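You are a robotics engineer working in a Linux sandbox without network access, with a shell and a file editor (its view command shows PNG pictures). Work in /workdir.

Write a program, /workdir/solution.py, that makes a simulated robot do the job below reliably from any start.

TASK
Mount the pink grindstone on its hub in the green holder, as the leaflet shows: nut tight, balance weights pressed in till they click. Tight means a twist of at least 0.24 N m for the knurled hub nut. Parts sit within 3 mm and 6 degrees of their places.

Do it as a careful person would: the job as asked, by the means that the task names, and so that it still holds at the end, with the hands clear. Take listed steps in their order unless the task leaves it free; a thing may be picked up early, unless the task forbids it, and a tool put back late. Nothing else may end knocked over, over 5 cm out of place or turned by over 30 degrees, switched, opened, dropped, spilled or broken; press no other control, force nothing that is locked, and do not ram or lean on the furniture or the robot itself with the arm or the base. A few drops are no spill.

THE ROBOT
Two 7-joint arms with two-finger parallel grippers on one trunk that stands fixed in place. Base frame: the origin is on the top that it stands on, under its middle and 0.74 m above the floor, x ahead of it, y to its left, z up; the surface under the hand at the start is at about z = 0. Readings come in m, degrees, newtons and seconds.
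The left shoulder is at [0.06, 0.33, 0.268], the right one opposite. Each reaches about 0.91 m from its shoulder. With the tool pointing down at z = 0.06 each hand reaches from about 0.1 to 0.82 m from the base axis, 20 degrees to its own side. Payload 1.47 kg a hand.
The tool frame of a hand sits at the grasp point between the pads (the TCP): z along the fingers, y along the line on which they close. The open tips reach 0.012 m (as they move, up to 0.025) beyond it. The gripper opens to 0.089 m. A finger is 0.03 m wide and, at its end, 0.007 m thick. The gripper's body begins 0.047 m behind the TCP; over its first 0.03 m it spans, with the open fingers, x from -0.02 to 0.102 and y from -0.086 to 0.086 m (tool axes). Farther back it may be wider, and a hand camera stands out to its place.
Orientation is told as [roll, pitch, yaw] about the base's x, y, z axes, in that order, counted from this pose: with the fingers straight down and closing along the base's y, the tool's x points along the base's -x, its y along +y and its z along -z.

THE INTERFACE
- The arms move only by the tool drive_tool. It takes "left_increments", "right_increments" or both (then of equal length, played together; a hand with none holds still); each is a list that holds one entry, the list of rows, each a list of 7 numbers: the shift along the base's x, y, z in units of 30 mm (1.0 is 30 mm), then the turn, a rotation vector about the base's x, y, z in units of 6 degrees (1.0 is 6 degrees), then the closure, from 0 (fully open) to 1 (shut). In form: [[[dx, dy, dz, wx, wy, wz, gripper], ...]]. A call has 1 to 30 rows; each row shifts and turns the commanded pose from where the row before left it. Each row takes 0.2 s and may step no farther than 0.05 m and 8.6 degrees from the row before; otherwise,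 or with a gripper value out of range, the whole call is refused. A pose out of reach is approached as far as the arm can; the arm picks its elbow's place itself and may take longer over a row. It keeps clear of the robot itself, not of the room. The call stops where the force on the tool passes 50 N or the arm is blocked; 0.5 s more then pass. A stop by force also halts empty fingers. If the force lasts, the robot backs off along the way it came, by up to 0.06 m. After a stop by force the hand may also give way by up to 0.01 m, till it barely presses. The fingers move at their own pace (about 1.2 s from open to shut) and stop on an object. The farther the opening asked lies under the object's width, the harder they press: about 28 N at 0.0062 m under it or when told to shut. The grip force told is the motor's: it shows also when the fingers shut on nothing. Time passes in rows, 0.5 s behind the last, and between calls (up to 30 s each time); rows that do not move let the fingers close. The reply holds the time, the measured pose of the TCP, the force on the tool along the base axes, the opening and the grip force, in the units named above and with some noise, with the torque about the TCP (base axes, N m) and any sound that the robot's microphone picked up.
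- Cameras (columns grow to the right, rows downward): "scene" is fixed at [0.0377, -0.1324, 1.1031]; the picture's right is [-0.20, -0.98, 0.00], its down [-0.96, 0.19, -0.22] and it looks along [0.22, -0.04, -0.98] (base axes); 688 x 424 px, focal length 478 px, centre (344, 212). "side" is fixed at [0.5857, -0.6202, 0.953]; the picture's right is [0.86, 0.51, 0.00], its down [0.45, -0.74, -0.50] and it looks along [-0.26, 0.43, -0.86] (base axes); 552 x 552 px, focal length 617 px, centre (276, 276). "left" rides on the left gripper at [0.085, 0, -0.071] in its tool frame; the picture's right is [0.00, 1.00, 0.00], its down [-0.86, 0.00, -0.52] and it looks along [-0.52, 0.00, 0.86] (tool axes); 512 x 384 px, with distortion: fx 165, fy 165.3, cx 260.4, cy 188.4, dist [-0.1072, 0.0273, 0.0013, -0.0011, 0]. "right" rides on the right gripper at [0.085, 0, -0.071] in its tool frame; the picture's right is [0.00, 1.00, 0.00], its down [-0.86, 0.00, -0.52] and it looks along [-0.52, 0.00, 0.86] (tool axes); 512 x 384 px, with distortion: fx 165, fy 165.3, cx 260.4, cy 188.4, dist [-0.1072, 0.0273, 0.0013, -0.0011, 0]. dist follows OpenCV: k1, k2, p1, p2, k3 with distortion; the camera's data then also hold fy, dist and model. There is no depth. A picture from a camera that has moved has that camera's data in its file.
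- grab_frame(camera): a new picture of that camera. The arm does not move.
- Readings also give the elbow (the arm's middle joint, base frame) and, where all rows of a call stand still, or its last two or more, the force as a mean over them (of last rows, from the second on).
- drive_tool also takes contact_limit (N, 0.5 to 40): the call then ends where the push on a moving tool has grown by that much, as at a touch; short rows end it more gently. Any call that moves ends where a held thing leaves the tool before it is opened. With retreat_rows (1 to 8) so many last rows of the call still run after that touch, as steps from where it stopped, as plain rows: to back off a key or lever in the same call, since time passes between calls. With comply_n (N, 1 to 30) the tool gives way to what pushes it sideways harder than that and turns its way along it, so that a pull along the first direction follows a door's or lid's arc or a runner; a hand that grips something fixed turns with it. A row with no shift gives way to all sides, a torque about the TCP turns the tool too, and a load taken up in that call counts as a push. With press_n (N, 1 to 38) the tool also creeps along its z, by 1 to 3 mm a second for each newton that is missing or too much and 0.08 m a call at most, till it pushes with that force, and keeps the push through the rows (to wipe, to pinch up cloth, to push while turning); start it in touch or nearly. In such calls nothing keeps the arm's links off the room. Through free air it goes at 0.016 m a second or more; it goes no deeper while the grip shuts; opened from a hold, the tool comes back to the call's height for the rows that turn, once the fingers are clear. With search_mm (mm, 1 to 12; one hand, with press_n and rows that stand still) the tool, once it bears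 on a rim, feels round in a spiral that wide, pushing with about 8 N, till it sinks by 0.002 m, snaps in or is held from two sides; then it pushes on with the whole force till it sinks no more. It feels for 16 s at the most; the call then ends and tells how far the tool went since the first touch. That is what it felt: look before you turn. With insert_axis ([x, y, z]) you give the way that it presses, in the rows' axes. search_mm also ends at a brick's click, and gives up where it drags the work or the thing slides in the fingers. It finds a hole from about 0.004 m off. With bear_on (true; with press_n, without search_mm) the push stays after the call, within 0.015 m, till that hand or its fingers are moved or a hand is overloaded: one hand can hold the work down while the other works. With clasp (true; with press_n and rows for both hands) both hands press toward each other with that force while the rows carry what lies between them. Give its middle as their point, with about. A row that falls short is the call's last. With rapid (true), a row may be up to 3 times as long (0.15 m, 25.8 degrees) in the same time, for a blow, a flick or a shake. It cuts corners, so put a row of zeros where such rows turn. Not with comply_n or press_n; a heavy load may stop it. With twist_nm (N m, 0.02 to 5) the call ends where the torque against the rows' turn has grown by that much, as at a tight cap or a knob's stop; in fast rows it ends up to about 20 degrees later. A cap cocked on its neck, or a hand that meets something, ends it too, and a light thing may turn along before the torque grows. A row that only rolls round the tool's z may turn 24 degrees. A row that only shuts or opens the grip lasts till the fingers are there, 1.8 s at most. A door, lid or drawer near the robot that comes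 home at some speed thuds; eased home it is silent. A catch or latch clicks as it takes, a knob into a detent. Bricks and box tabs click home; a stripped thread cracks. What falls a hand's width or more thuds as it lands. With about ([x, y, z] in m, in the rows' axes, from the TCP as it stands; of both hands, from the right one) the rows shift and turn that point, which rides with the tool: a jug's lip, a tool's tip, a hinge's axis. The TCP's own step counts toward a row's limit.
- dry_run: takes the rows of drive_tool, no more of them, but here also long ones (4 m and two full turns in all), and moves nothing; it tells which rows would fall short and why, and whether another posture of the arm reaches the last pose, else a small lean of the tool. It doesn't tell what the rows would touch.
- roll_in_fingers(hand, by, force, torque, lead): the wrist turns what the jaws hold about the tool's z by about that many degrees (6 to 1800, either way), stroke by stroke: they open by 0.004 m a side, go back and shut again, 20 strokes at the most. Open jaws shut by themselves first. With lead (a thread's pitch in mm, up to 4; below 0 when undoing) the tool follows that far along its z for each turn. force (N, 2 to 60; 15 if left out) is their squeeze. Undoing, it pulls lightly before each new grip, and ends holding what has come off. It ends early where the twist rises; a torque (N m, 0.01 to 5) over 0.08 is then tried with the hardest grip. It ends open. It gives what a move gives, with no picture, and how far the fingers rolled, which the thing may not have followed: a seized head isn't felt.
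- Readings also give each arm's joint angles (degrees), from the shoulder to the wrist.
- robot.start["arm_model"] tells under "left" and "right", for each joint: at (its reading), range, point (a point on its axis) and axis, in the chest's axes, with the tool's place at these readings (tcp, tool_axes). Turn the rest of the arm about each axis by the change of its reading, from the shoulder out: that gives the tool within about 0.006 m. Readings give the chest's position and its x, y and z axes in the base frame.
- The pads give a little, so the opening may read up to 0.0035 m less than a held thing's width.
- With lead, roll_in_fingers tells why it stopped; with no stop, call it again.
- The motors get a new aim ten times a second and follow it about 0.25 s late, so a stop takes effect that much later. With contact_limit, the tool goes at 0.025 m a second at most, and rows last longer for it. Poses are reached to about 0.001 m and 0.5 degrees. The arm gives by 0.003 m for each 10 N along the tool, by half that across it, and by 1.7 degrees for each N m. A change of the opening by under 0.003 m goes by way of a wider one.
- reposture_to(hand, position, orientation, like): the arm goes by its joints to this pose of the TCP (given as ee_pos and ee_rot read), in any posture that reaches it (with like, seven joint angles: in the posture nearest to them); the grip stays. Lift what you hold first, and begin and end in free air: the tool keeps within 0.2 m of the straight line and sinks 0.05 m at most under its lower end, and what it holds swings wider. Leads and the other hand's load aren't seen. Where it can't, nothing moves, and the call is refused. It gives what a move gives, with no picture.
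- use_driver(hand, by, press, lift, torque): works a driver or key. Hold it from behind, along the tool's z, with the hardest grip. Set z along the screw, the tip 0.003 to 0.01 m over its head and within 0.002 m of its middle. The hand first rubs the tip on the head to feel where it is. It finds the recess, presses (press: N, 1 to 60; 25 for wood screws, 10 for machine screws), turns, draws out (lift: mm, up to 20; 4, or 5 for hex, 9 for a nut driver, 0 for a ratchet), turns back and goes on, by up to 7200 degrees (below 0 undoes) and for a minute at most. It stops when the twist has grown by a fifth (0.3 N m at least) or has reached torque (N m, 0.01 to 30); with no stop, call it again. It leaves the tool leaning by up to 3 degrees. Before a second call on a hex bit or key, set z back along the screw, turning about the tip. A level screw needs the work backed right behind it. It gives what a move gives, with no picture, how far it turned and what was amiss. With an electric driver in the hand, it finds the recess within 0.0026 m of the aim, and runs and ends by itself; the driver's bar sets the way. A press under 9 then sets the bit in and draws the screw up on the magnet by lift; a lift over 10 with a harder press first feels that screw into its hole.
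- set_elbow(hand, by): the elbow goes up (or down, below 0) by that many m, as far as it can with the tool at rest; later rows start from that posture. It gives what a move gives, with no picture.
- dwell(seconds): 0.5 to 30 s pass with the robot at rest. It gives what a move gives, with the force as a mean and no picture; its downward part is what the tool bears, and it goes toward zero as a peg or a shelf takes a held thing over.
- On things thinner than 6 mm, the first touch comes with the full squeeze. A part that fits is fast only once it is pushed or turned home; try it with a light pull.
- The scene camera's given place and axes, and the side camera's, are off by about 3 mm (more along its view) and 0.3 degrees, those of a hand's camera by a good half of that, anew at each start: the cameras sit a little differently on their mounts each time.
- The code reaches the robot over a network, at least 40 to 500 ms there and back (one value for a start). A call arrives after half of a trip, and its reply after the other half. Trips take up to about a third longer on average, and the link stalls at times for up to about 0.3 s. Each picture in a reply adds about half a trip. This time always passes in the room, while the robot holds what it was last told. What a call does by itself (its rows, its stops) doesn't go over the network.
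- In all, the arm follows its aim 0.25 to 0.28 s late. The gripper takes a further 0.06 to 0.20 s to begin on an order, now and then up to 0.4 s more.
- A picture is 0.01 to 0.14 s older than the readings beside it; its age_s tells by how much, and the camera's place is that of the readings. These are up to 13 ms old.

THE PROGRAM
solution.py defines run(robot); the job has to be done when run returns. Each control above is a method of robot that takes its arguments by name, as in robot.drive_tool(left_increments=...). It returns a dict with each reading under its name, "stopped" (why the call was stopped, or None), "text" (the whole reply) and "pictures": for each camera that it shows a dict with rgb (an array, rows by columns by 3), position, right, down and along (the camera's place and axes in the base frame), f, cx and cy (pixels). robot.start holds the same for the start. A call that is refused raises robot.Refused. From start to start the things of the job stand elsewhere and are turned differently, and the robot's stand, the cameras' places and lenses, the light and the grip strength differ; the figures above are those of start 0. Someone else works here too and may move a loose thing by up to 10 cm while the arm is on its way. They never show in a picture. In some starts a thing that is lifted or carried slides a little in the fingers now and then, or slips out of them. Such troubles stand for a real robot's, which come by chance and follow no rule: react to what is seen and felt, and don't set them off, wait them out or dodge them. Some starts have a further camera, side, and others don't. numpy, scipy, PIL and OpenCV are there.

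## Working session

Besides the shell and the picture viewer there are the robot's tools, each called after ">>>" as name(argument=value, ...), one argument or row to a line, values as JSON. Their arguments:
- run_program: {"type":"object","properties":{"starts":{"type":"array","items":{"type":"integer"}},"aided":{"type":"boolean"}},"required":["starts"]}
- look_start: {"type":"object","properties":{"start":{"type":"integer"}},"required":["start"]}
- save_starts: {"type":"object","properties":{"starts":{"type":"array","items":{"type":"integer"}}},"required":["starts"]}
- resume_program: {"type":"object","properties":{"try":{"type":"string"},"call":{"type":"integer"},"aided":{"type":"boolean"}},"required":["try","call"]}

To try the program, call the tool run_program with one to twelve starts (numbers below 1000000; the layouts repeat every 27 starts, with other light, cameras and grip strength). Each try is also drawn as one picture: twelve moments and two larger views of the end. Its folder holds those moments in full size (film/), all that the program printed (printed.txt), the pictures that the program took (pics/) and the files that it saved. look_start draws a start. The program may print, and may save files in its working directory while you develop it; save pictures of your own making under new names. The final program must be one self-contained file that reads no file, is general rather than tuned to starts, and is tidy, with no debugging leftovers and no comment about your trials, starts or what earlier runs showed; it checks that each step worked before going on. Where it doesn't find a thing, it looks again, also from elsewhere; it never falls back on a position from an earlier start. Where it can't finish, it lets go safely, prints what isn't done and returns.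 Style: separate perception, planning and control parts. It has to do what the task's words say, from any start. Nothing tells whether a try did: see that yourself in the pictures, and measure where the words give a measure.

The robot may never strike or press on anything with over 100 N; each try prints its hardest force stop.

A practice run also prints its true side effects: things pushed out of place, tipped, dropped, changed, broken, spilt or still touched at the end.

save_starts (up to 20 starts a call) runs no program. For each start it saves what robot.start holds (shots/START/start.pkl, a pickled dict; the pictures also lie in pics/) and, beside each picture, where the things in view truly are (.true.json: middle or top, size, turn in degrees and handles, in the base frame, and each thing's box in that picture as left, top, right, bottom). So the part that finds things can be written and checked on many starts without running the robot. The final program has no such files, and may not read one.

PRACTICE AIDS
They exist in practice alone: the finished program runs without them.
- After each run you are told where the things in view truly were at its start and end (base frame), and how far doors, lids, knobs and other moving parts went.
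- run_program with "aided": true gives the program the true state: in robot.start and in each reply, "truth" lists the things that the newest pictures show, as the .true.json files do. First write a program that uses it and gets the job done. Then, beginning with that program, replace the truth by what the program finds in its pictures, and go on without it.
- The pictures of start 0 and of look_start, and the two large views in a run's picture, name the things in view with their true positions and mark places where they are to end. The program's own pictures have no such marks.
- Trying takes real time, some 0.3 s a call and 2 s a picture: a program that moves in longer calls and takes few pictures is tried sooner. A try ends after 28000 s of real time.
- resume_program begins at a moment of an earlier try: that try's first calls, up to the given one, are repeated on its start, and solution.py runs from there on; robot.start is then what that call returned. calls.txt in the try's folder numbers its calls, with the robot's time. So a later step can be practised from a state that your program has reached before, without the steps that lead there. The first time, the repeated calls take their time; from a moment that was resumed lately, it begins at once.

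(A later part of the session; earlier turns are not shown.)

>>> run_program(
  starts=[3,4,12,17,22,24,2,5,6,7,11,15],
  aided=true,
)

```text
start 3: the program ran to its end; ended at 785 s after 426 calls; force stops 0; side effects: none; picture: runs/019_start3/film.png
truly, at the start (base frame, m): wheel hub middle [0.22, 0.332, 0.035], turned 68.0 degrees; blue card blotter middle [0.417, 0.322, 0.021], turned -116.0 degrees; pink grindstone middle [0.352, -0.205, 0.038], turned -122.0 degrees; blue card blotter middle [0.376, 0.235, 0.021], turned -116.0 degrees; outer flange middle [0.329, 0.069, 0.006], turned -167.0 degrees; knurled hub nut middle [0.109, -0.139, 0.01], turned 11.0 degrees; brass balance weight middle [0.243, -0.005, 0.012], turned 71.0 degrees; brass balance weight middle [0.184, -0.115, 0.012], turned 120.0 degrees; brass balance weight middle [0.346, -0.35, 0.012], turned 64.0 degrees; wheel rest middle [0.352, -0.205, 0.019], turned -122.0 degrees; weight block middle [0.255, -0.31, 0.007], turned -90.0 degrees; leaflet middle [0.596, -0.073, 0.133], turned -92.0 degrees; blotter board middle [0.396, 0.278, 0.013], turned -116.0 degrees; black crate middle [0.67, -0.485, 0.052], turned -87.0 degrees
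truly, at the end (base frame, m): wheel hub middle [0.33, -0.075, 0.066], turned -2.0 degrees; blue card blotter middle [0.33, -0.075, 0.073], turned 136.0 degrees; pink grindstone middle [0.33, -0.075, 0.065], turned -115.0 degrees; blue card blotter middle [0.33, -0.075, 0.056], turned -87.0 degrees; outer flange middle [0.33, -0.075, 0.08], turned 178.0 degrees; knurled hub nut middle [0.33, -0.075, 0.095], turned -8.0 degrees; brass balance weight middle [0.349, -0.087, 0.091], turned -96.0 degrees; brass balance weight middle [0.331, -0.053, 0.091], turned -167.0 degrees; brass balance weight middle [0.311, -0.085, 0.091], turned -117.0 degrees; blotter board middle [0.396, 0.278, 0.013], turned -116.0 degrees; wheel rest middle [0.352, -0.205, 0.019], turned -123.0 degrees; weight block middle [0.255, -0.31, 0.007], turned -90.0 degrees
Setback: the weight is no longer where it was seen.
Setback: the weight first had to be moved to where there is more room.

start 4: the program ran to its end; ended at 845 s after 369 calls; force stops 0; side effects: none; picture: runs/019_start4/film.png
truly, at the start (base frame, m): wheel hub middle [0.247, 0.367, 0.035], turned 60.0 degrees; blue card blotter middle [0.408, 0.318, 0.021], turned -87.0 degrees; pink grindstone middle [0.335, -0.221, 0.038], turned -74.0 degrees; blue card blotter middle [0.413, 0.222, 0.021], turned -87.0 degrees; outer flange middle [0.183, 0.08, 0.006], turned 33.0 degrees; knurled hub nut middle [0.315, 0.043, 0.01], turned -157.0 degrees; brass balance weight middle [0.2, -0.411, 0.012], turned 138.0 degrees; brass balance weight middle [0.405, -0.37, 0.012], turned 67.0 degrees; brass balance weight middle [0.105, -0.225, 0.012], turned -14.0 degrees; leaflet middle [0.631, -0.075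, 0.133], turned -98.0 degrees; blotter board middle [0.41, 0.27, 0.013], turned -87.0 degrees; wheel rest middle [0.335, -0.221, 0.019], turned -74.0 degrees; weight block middle [0.255, -0.31, 0.007], turned -90.0 degrees
truly, at the end (base frame, m): wheel hub middle [0.33, -0.075, 0.066], turned 0.0 degrees; blue card blotter middle [0.33, -0.075, 0.073], turned -131.0 degrees; pink grindstone middle [0.33, -0.075, 0.065], turned -74.0 degrees; blue card blotter middle [0.33, -0.075, 0.056], turned -103.0 degrees; outer flange middle [0.33, -0.075, 0.08], turned 17.0 degrees; knurled hub nut middle [0.33, -0.075, 0.095], turned 173.0 degrees; brass balance weight middle [0.345, -0.059, 0.091], turned -145.0 degrees; brass balance weight middle [0.337, -0.096, 0.091], turned 38.0 degrees; brass balance weight middle [0.309, -0.071, 0.091], turned 91.0 degrees; blotter board middle [0.41, 0.27, 0.013], turned -87.0 degrees; weight block middle [0.255, -0.31, 0.007], turned -90.0 degrees; wheel rest middle [0.335, -0.221, 0.019], turned -74.0 degrees

start 12: the program ran to its end; ended at 656 s after 327 calls; force stops 0; side effects: none; picture: runs/019_start12/film.png
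truly, at the start (base frame, m): wheel hub middle [0.067, -0.199, 0.035], turned 93.0 degrees; blue card blotter middle [0.183, 0.001, 0.021], turned -29.0 degrees; pink grindstone middle [0.487, -0.297, 0.038], turned -61.0 degrees; blue card blotter middle [0.267, -0.046, 0.021], turned -29.0 degrees; outer flange middle [0.118, -0.091, 0.006], turned -81.0 degrees; knurled hub nut middle [0.288, -0.336, 0.01], turned -94.0 degrees; brass balance weight middle [0.452, -0.068, 0.012], turned -43.0 degrees; brass balance weight middle [0.483, -0.103, 0.012], turned -165.0 degrees; brass balance weight middle [0.435, -0.519, 0.012], turned 161.0 degrees; wheel rest middle [0.487, -0.297, 0.019], turned -61.0 degrees; weight block middle [0.47, -0.392, 0.007], turned -45.0 degrees; leaflet middle [0.518, 0.079, 0.133], turned -41.0 degrees; blotter board middle [0.225, -0.022, 0.013], turned -29.0 degrees; black crate middle [0.887, -0.223, 0.052], turned -42.0 degrees
truly, at the end (base frame, m): wheel hub middle [0.357, -0.173, 0.066], turned 45.0 degrees; blue card blotter middle [0.183, 0.001, 0.021], turned -29.0 degrees; pink grindstone middle [0.549, -0.254, 0.008], turned -80.0 degrees; blue card blotter middle [0.357, -0.173, 0.056], turned -29.0 degrees; outer flange middle [0.118, -0.091, 0.006], turned -81.0 degrees; knurled hub nut middle [0.161, 0.136, 0.01], turned -168.0 degrees; brass balance weight middle [0.244, 0.081, 0.012], turned 17.0 degrees; brass balance weight middle [0.187, -0.145, 0.012], turned -165.0 degrees; brass balance weight middle [0.569, -0.386, 0.012], turned -169.0 degrees; weight block middle [0.456, -0.409, 0.007], turned -30.0 degrees; wheel rest middle [0.435, -0.306, 0.019], turned -65.0 degrees; blotter board middle [0.225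, -0.022, 0.013], turned -29.0 degrees; leaflet middle [0.518, 0.079, 0.133], turned -41.0 degrees; black crate middle [0.887, -0.223, 0.052], turned -42.0 degrees
Setback: the arms cannot both reach the stone's next place.
Setback: the arms cannot both reach the stone's next place.
Setback: the stone is no longer where it was seen.
Setback: room had to be made beside the stone.
Setback: room had to be made beside the stone.
Setback: room had to be made beside the stone.
Setback: room had to be made beside the stone.
Stopped: 7 attempts have failed. Not done: stone on, second blotter on, outer flange on, nut on the stud, nut tight, first weight in, second weight in, third weight in.

start 17: the program ran to its end; ended at 678 s after 367 calls; force stops 0; side effects: none; picture: runs/019_start17/film.png
truly, at the start (base frame, m): wheel hub middle [0.161, -0.083, 0.035], turned -50.0 degrees; blue card blotter middle [0.165, 0.151, 0.021], turned -49.0 degrees; pink grindstone middle [0.512, -0.32, 0.038], turned -65.0 degrees; blue card blotter middle [0.228, 0.079, 0.021], turned -49.0 degrees; outer flange middle [0.147, -0.198, 0.006], turned 57.0 degrees; knurled hub nut middle [0.459, -0.122, 0.01], turned -172.0 degrees; brass balance weight middle [0.257, -0.099, 0.012], turned -95.0 degrees; brass balance weight middle [0.402, -0.248, 0.012], turned -47.0 degrees; brass balance weight middle [0.352, -0.369, 0.012], turned 104.0 degrees; leaflet middle [0.475, 0.059, 0.133], turned -47.0 degrees; weight block middle [0.47, -0.393, 0.007], turned -45.0 degrees; wheel rest middle [0.512, -0.32, 0.019], turned -65.0 degrees; blotter board middle [0.197, 0.115, 0.013], turned -49.0 degrees
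truly, at the end (base frame, m): wheel hub middle [0.357, -0.173, 0.066], turned -47.0 degrees; blue card blotter middle [0.357, -0.174, 0.056], turned -62.0 degrees; pink grindstone middle [0.357, -0.174, 0.065], turned -66.0 degrees; blue card blotter middle [0.357, -0.174, 0.073], turned -66.0 degrees; outer flange middle [0.357, -0.174, 0.08], turned 72.0 degrees; knurled hub nut middle [0.357, -0.173, 0.095], turned 170.0 degrees; brass balance weight middle [0.341, -0.188, 0.091], turned -23.0 degrees; brass balance weight middle [0.378, -0.18, 0.091], turned -5.0 degrees; brass balance weight middle [0.353, -0.152, 0.091], turned -169.0 degrees; blotter board middle [0.197, 0.115, 0.013], turned -49.0 degrees; leaflet middle [0.475, 0.059, 0.133], turned -47.0 degrees; weight block middle [0.47, -0.393, 0.007], turned -45.0 degrees; wheel rest middle [0.512, -0.321, 0.019], turned -65.0 degrees

start 22: the program ran to its end; ended at 724 s after 409 calls; force stops 0; side effects: none; picture: runs/019_start22/film.png
truly, at the start (base frame, m): wheel hub middle [0.118, 0.157, 0.035], turned 64.0 degrees; blue card blotter middle [0.479, 0.085, 0.021], turned -86.0 degrees; pink grindstone middle [0.384, -0.358, 0.038], turned -87.0 degrees; blue card blotter middle [0.486, -0.011, 0.021], turned -86.0 degrees; outer flange middle [0.364, 0.004, 0.006], turned 108.0 degrees; knurled hub nut middle [0.312, -0.29, 0.01], turned -116.0 degrees; brass balance weight middle [0.151, -0.081, 0.012], turned 78.0 degrees; brass balance weight middle [0.252, -0.098, 0.012], turned 126.0 degrees; wheel rest middle [0.384, -0.358, 0.019], turned -87.0 degrees; blotter board middle [0.483, 0.037, 0.013], turned -86.0 degrees; weight block middle [0.255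, -0.41, 0.007], turned -90.0 degrees; black crate middle [0.67, -0.585, 0.052], turned -87.0 degrees; leaflet middle [0.634, -0.148, 0.133], turned -89.0 degrees
truly, at the end (base frame, m): wheel hub middle [0.33, -0.175, 0.066], turned -1.0 degrees; blue card blotter middle [0.33, -0.175, 0.073], turned -160.0 degrees; pink grindstone middle [0.33, -0.175, 0.065], turned -70.0 degrees; blue card blotter middle [0.33, -0.175, 0.056], turned -111.0 degrees; outer flange middle [0.33, -0.175, 0.08], turned 62.0 degrees; knurled hub nut middle [0.33, -0.175, 0.095], turned -165.0 degrees; brass balance weight middle [0.349, -0.185, 0.091], turned 36.0 degrees; brass balance weight middle [0.32, -0.3, 0.006], turned -88.0 degrees; brass balance weight middle [0.311, -0.187, 0.091], turned -171.0 degrees; weight block middle [0.255, -0.41, 0.007], turned -90.0 degrees; wheel rest middle [0.385, -0.357, 0.019], turned -86.0 degrees; blotter board middle [0.483, 0.037, 0.013], turned -86.0 degrees
Setback: the nut slipped out of the right hand.
Setback: the weight slipped out of the right hand.
Stopped: no hand can take up the weight at [ 0.321 -0.3    0.006]. Not done: third weight in.

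start 24: the program ran to its end; ended at 827 s after 443 calls; force stops 0; side effects: none; picture: runs/019_start24/film.png
truly, at the start (base frame, m): wheel hub middle [0.436, 0.293, 0.035], turned 27.0 degrees; blue card blotter middle [0.255, 0.216, 0.021], turned -128.0 degrees; pink grindstone middle [0.28, -0.266, 0.038], turned -85.0 degrees; blue card blotter middle [0.196, 0.14, 0.021], turned -128.0 degrees; outer flange middle [0.127, 0.002, 0.006], turned 96.0 degrees; knurled hub nut middle [0.366, 0.053, 0.01], turned 155.0 degrees; brass balance weight middle [0.225, -0.45, 0.012], turned -114.0 degrees; brass balance weight middle [0.229, 0.022, 0.012], turned -101.0 degrees; brass balance weight middle [0.374, -0.401, 0.012], turned 26.0 degrees; leaflet middle [0.53, -0.034, 0.133], turned -98.0 degrees; black crate middle [0.62, -0.485, 0.052], turned -87.0 degrees; wheel rest middle [0.28, -0.266, 0.019], turned -85.0 degrees; weight block middle [0.205, -0.31, 0.007], turned -90.0 degrees; blotter board middle [0.226, 0.178, 0.013], turned -128.0 degrees
truly, at the end (base frame, m): wheel hub middle [0.28, -0.075, 0.066], turned -90.0 degrees; blue card blotter middle [0.28, -0.075, 0.056], turned -166.0 degrees; pink grindstone middle [0.28, -0.075, 0.065], turned -129.0 degrees; blue card blotter middle [0.279, -0.075, 0.073], turned -161.0 degrees; outer flange middle [0.279, -0.075, 0.08], turned 95.0 degrees; knurled hub nut middle [0.28, -0.075, 0.095], turned 141.0 degrees; brass balance weight middle [0.27, -0.094, 0.091], turned 161.0 degrees; brass balance weight middle [0.301, -0.073, 0.091], turned 153.0 degrees; brass balance weight middle [0.267, -0.057, 0.091], turned 114.0 degrees; blotter board middle [0.226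, 0.178, 0.013], turned -128.0 degrees; leaflet middle [0.53, -0.034, 0.133], turned -98.0 degrees; weight block middle [0.205, -0.31, 0.007], turned -90.0 degrees; wheel rest middle [0.281, -0.266, 0.019], turned -85.0 degrees

start 2: the program ran to its end; ended at 736 s after 398 calls; force stops 0; side effects: none; picture: runs/019_start2/film.png
truly, at the start (base frame, m): wheel hub middle [0.421, -0.044, 0.035], turned -145.0 degrees; blue card blotter middle [0.293, 0.267, 0.021], turned -61.0 degrees; pink grindstone middle [0.362, -0.323, 0.038], turned -106.0 degrees; blue card blotter middle [0.339, 0.183, 0.021], turned -61.0 degrees; outer flange middle [0.188, 0.202, 0.006], turned 58.0 degrees; knurled hub nut middle [0.304, 0.074, 0.01], turned 124.0 degrees; brass balance weight middle [0.219, -0.182, 0.012], turned 92.0 degrees; brass balance weight middle [0.31, -0.182, 0.012], turned -170.0 degrees; brass balance weight middle [0.239, -0.095, 0.012], turned 129.0 degrees; wheel rest middle [0.362, -0.323, 0.019], turned -106.0 degrees; leaflet middle [0.634, -0.065, 0.133], turned -84.0 degrees; weight block middle [0.255, -0.31, 0.007], turned -90.0 degrees; blotter board middle [0.316, 0.225, 0.013], turned -61.0 degrees; black crate middle [0.67, -0.485, 0.052], turned -87.0 degrees
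truly, at the end (base frame, m): wheel hub middle [0.33, -0.075, 0.066], turned 179.0 degrees; pink grindstone middle [0.33, -0.075, 0.065], turned -104.0 degrees; blue card blotter middle [0.33, -0.075, 0.073], turned -122.0 degrees; outer flange middle [0.33, -0.075, 0.08], turned 27.0 degrees; knurled hub nut middle [0.33, -0.075, 0.095], turned 99.0 degrees; brass balance weight middle [0.342, -0.057, 0.091], turned 103.0 degrees; brass balance weight middle [0.34, -0.094, 0.091], turned -129.0 degrees; brass balance weight middle [0.308, -0.074, 0.091], turned 110.0 degrees; blotter board middle [0.316, 0.225, 0.013], turned -61.0 degrees; weight block middle [0.255, -0.31, 0.007], turned -90.0 degrees; wheel rest middle [0.362, -0.323, 0.019], turned -106.0 degrees

start 5: the program ran to its end; ended at 771 s after 399 calls; force stops 0; side effects: none; picture: runs/019_start5/film.png
truly, at the start (base frame, m): wheel hub middle [0.256, -0.047, 0.035], turned -19.0 degrees; blue card blotter middle [0.171, 0.128, 0.021], turned -73.0 degrees; pink grindstone middle [0.563, -0.324, 0.038], turned -17.0 degrees; blue card blotter middle [0.198, 0.036, 0.021], turned -73.0 degrees; outer flange middle [0.122, -0.032, 0.006], turned -5.0 degrees; knurled hub nut middle [0.19, -0.123, 0.01], turned 6.0 degrees; brass balance weight middle [0.494, -0.129, 0.012], turned -71.0 degrees; brass balance weight middle [0.343, -0.047, 0.012], turned -32.0 degrees; brass balance weight middle [0.412, -0.073, 0.012], turned 11.0 degrees; leaflet middle [0.587, 0.044, 0.133], turned -47.0 degrees; weight block middle [0.47, -0.393, 0.007], turned -45.0 degrees; blotter board middle [0.185, 0.082, 0.013], turned -73.0 degrees; wheel rest middle [0.563, -0.324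, 0.019], turned -17.0 degrees
truly, at the end (base frame, m): wheel hub middle [0.357, -0.173, 0.066], turned 45.0 degrees; blue card blotter middle [0.357, -0.173, 0.056], turned -117.0 degrees; pink grindstone middle [0.357, -0.173, 0.065], turned -28.0 degrees; blue card blotter middle [0.357, -0.173, 0.073], turned -118.0 degrees; outer flange middle [0.357, -0.173, 0.08], turned -13.0 degrees; knurled hub nut middle [0.357, -0.173, 0.095], turned -9.0 degrees; brass balance weight middle [0.377, -0.167, 0.091], turned -101.0 degrees; brass balance weight middle [0.352, -0.195, 0.091], turned 133.0 degrees; brass balance weight middle [0.34, -0.159, 0.091], turned 87.0 degrees; weight block middle [0.47, -0.393, 0.007], turned -45.0 degrees; blotter board middle [0.185, 0.082, 0.013], turned -73.0 degrees; wheel rest middle [0.563, -0.324, 0.019], turned -18.0 degrees; leaflet middle [0.587, 0.044, 0.133], turned -47.0 degrees
Setback: the flange is no longer where it was seen.

start 6: the program ran to its end; ended at 740 s after 409 calls; force stops 0; side effects: none; picture: runs/019_start6/film.png
truly, at the start (base frame, m): wheel hub middle [0.443, -0.076, 0.035], turned 82.0 degrees; blue card blotter middle [0.289, 0.267, 0.021], turned -123.0 degrees; pink grindstone middle [0.406, -0.228, 0.038], turned -92.0 degrees; blue card blotter middle [0.237, 0.187, 0.021], turned -123.0 degrees; outer flange middle [0.381, 0.051, 0.006], turned 39.0 degrees; knurled hub nut middle [0.221, -0.203, 0.01], turned 10.0 degrees; brass balance weight middle [0.153, -0.167, 0.012], turned 49.0 degrees; brass balance weight middle [0.304, -0.345, 0.012], turned -87.0 degrees; brass balance weight middle [0.191, -0.088, 0.012], turned 72.0 degrees;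 leaflet middle [0.64, -0.025, 0.133], turned -92.0 degrees; wheel rest middle [0.406, -0.228, 0.019], turned -92.0 degrees; weight block middle [0.255, -0.31, 0.007], turned -90.0 degrees; black crate middle [0.67, -0.485, 0.052], turned -87.0 degrees; blotter board middle [0.263, 0.227, 0.013], turned -123.0 degrees
truly, at the end (base frame, m): wheel hub middle [0.33, -0.075, 0.066], turned 89.0 degrees; pink grindstone middle [0.33, -0.075, 0.065], turned -87.0 degrees; blue card blotter middle [0.33, -0.076, 0.073], turned 170.0 degrees; outer flange middle [0.33, -0.075, 0.08], turned 4.0 degrees; knurled hub nut middle [0.33, -0.075, 0.095], turned -19.0 degrees; brass balance weight middle [0.332, -0.097, 0.091], turned -21.0 degrees; brass balance weight middle [0.311, -0.066, 0.091], turned 68.0 degrees; brass balance weight middle [0.348, -0.063, 0.091], turned 13.0 degrees; blotter board middle [0.263, 0.227, 0.013], turned -123.0 degrees; weight block middle [0.255, -0.31, 0.007], turned -90.0 degrees; wheel rest middle [0.406, -0.228, 0.019], turned -92.0 degrees
Setback: the flange is no longer where it was seen.
Setback: the weight slipped out of the left hand.

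start 7: the program ran to its end; ended at 665 s after 374 calls; force stops 0; side effects: none; picture: runs/019_start7/film.png
truly, at the start (base frame, m): wheel hub middle [0.441, 0.088, 0.035], turned 70.0 degrees; blue card blotter middle [0.477, 0.292, 0.021], turned -125.0 degrees; pink grindstone middle [0.399, -0.308, 0.038], turned -86.0 degrees; blue card blotter middle [0.422, 0.213, 0.021], turned -125.0 degrees; outer flange middle [0.183, 0.081, 0.006], turned 56.0 degrees; knurled hub nut middle [0.461, -0.075, 0.01], turned -66.0 degrees; brass balance weight middle [0.416, -0.028, 0.012], turned 163.0 degrees; brass balance weight middle [0.346, -0.205, 0.012], turned 1.0 degrees; brass balance weight middle [0.425, -0.139, 0.012], turned -45.0 degrees; wheel rest middle [0.399, -0.308, 0.019], turned -86.0 degrees; weight block middle [0.255, -0.31, 0.007], turned -90.0 degrees; blotter board middle [0.45, 0.252, 0.013], turned -125.0 degrees; leaflet middle [0.647, -0.057, 0.133], turned -90.0 degrees
truly, at the end (base frame, m): wheel hub middle [0.33, -0.075, 0.066], turned -2.0 degrees; blue card blotter middle [0.33, -0.075, 0.073], turned 144.0 degrees; pink grindstone middle [0.33, -0.075, 0.065], turned -83.0 degrees; blue card blotter middle [0.33, -0.075, 0.056], turned -137.0 degrees; outer flange middle [0.33, -0.075, 0.08], turned 39.0 degrees; knurled hub nut middle [0.33, -0.075, 0.095], turned -81.0 degrees; brass balance weight middle [0.309, -0.078, 0.091], turned -48.0 degrees; brass balance weight middle [0.344, -0.091, 0.091], turned 48.0 degrees; brass balance weight middle [0.338, -0.054, 0.091], turned 54.0 degrees; weight block middle [0.255, -0.31, 0.007], turned -90.0 degrees; wheel rest middle [0.4, -0.307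, 0.019], turned -86.0 degrees; blotter board middle [0.45, 0.252, 0.013], turned -125.0 degrees

start 11: the program ran to its end; ended at 848 s after 456 calls; force stops 0; side effects: none; picture: runs/019_start11/film.png
truly, at the start (base frame, m): wheel hub middle [0.285, 0.159, 0.035], turned -95.0 degrees; blue card blotter middle [0.225, 0.03, 0.021], turned -25.0 degrees; pink grindstone middle [0.565, -0.278, 0.038], turned -47.0 degrees; blue card blotter middle [0.312, -0.01, 0.021], turned -25.0 degrees; outer flange middle [0.236, -0.213, 0.006], turned 66.0 degrees; knurled hub nut middle [0.589, -0.396, 0.01], turned -125.0 degrees; brass balance weight middle [0.194, -0.158, 0.012], turned 142.0 degrees; brass balance weight middle [0.457, -0.556, 0.012], turned -136.0 degrees; brass balance weight middle [0.316, -0.391, 0.012], turned 146.0 degrees; leaflet middle [0.581, 0.042, 0.133], turned -39.0 degrees; weight block middle [0.47, -0.393, 0.007], turned -45.0 degrees; blotter board middle [0.269, 0.01, 0.013], turned -25.0 degrees; wheel rest middle [0.565, -0.278, 0.019], turned -47.0 degrees
truly, at the end (base frame, m): wheel hub middle [0.357, -0.173, 0.066], turned 134.0 degrees; blue card blotter middle [0.357, -0.173, 0.073], turned -86.0 degrees; pink grindstone middle [0.357, -0.174, 0.065], turned -49.0 degrees; blue card blotter middle [0.357, -0.173, 0.056], turned -10.0 degrees; outer flange middle [0.357, -0.173, 0.08], turned 95.0 degrees; knurled hub nut middle [0.357, -0.173, 0.095], turned -128.0 degrees; brass balance weight middle [0.379, -0.171, 0.091], turned 147.0 degrees; brass balance weight middle [0.344, -0.156, 0.091], turned -27.0 degrees; brass balance weight middle [0.348, -0.193, 0.091], turned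 -171.0 degrees; blotter board middle [0.269, 0.01, 0.013], turned -25.0 degrees; weight block middle [0.47, -0.393, 0.007], turned -45.0 degrees; wheel rest middle [0.565, -0.278, 0.019], turned -46.0 degrees; leaflet middle [0.581, 0.042, 0.133], turned -39.0 degrees
Setback: the weight is no longer where it was seen.
Setback: the weight first had to be moved to where there is more room.

start 15: the program ran to its end; ended at 800 s after 437 calls; force stops 0; side effects: none; picture: runs/019_start15/film.png
truly, at the start (base frame, m): wheel hub middle [0.305, -0.002, 0.035], turned 6.0 degrees; blue card blotter middle [0.082, 0.075, 0.021], turned -27.0 degrees; pink grindstone middle [0.548, -0.29, 0.038], turned -61.0 degrees; blue card blotter middle [0.167, 0.032, 0.021], turned -27.0 degrees; outer flange middle [0.11, -0.092, 0.006], turned -161.0 degrees; knurled hub nut middle [0.274, -0.116, 0.01], turned 157.0 degrees; brass balance weight middle [0.49, -0.131, 0.012], turned 58.0 degrees; brass balance weight middle [0.265, -0.192, 0.012], turned -118.0 degrees; brass balance weight middle [0.42, -0.093, 0.012], turned 33.0 degrees; leaflet middle [0.553, 0.073, 0.133], turned -40.0 degrees; weight block middle [0.47, -0.393, 0.007], turned -45.0 degrees; wheel rest middle [0.548, -0.29, 0.019], turned -61.0 degrees
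truly, at the end (base frame, m): wheel hub middle [0.357, -0.173, 0.066], turned 43.0 degrees; blue card blotter middle [0.357, -0.174, 0.056], turned -58.0 degrees; pink grindstone middle [0.357, -0.173, 0.065], turned -72.0 degrees; blue card blotter middle [0.357, -0.173, 0.073], turned -103.0 degrees; outer flange middle [0.357, -0.173, 0.08], turned -163.0 degrees; knurled hub nut middle [0.357, -0.173, 0.095], turned -152.0 degrees; brass balance weight middle [0.379, -0.178, 0.091], turned -1.0 degrees; brass balance weight middle [0.351, -0.153, 0.091], turned 154.0 degrees; brass balance weight middle [0.343, -0.189, 0.091], turned -145.0 degrees; blotter board middle [0.122, 0.055, 0.013], turned -27.0 degrees; weight block middle [0.47, -0.393, 0.007], turned -45.0 degrees; wheel rest middle [0.549, -0.29, 0.019], turned -61.0 degrees; leaflet middle [0.553, 0.073, 0.133], turned -40.0 degrees
Setback: the nut slipped out of the left hand.
```

```bash
cd /workdir; python3 w/sm.py 019; wc -l src/*
```

```text
2 hu:l0 | bl:r0 | st:-0.009 REF !inspect press | bl:r0 | fl:r15 | nu:l0 | | we:l0 (snap) | we:l0 (snap) | we:l-15 (snap) |
3 hu:l-15 | bl:r0 | st:-0.009 | bl:l0 | fl:l0 | nu:l15 | | we:l0 (snap) | we:r0 search_near {the weight is no longer where it was seen.} we:r0 (snap) | set_aside we:r-0 {the weight first had to be moved to where there is more ro} we:l45 press_home press (snap) |
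4 hu:l-15 | bl:r0 | st:-0.009 | bl:l0 | fl:r0 | nu:r15 | | we:r0 (snap) | we:r-15 (snap) | we:l-15 (snap) |
5 hu:l0 | bl:r0 | st:-0.009 !inspect press | bl:r0 | fl:l-15 search_near {the flange is no longer where it was seen.} fl:r45 | nu:l0 | | we:l0 (snap) | we:l0 (snap) | we:r0 (snap) |
6 hu:l0 | bl:r0 | st:-0.009 | bl:r0 | fl:r0 search_near {the flange is no longer where it was seen.} fl:l0 | nu:l-15 | | we:l0 (thud) {the weight slipped out of the left hand.} search_near we:r45 (snap) | we:r0 (snap) | we:l-15 (snap) |
7 hu:l0 | bl:r0 | st:-0.009 | bl:l0 | fl:r0 | nu:l15 | | we:l0 (snap) | we:l0 (snap) | we:l0 (snap) |
11 hu:r0 !inspect hu:l-1 | bl:l0 | st:-0.009 | bl:r0 | REF REF feel_way fl:l0 | nu:r0 | | we:l0 (snap) | we:r0 srch (snap) | we:r0 search_near {the weight is no longer where it was seen.} set_aside we:r-15 {the weight first had to be moved to where there is more ro} we:r45 srch (snap) |
12 hu:r-30 | bl:l0 | st:-0.005 {the arms cannot both reach the stone's next place.} search_near st:-0.009 {the arms cannot both reach the stone's next place.} search_near st:0.007 search_near {the stone is no longer where it was seen.} set_aside we:l0 {room had to be made beside the stone.} set_aside we:r0 {room had to be made beside the stone.} set_aside nu:l-15 {room had to be made beside the stone.} set_aside we:r0 {room had to be made beside the stone.} {Stopped: 7 attempts have failed. Not done: stone on, second blotter on, outer flange on}
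15 hu:l0 !inspect hu:l-1 | bl:r0 | st:-0.009 | bl:r0 | fl:l0 | nu:l15 (thud) {the nut slipped out of the left hand.} search_near nu:l-30 | | we:l0 (snap) | we:l0 (snap) | we:l0 (snap) |
17 hu:l0 | bl:r0 | st:-0.009 | bl:r0 | fl:l-15 | nu:l0 | | we:l0 (snap) | we:r0 (snap) | we:r-15 (snap) |
22 hu:r15 | bl:l0 | st:-0.009 | bl:r0 | fl:l0 | nu:r-15 {the nut slipped out of the right hand.} search_near nu:l0 | | we:l0 (snap) | we:l0 (snap) | we:r-28 (thud) {the weight slipped out of the right hand.} search_near !inspect_weight set_aside {Stopped: no hand can take up the weight at [ 0.321 -0.3    0.006]. Not done: third weig}
24 hu:l0 !inspect hu:l7 slid7 | bl:r0 !inspect press | st:-0.009 | bl:r0 | fl:r-15 | nu:l0 | | we:r0 (snap) | we:r0 srch press_home press (snap) | we:r-15 (snap) |
   313 src/p1_model.py
   237 src/p2_perception.py
   184 src/p3_fit.py
   115 src/p4_find.py
   505 src/p5_planning.py
   248 src/p6_control.py
   146 src/p7_scout.py
   523 src/p8_job.py
  2271 total
```

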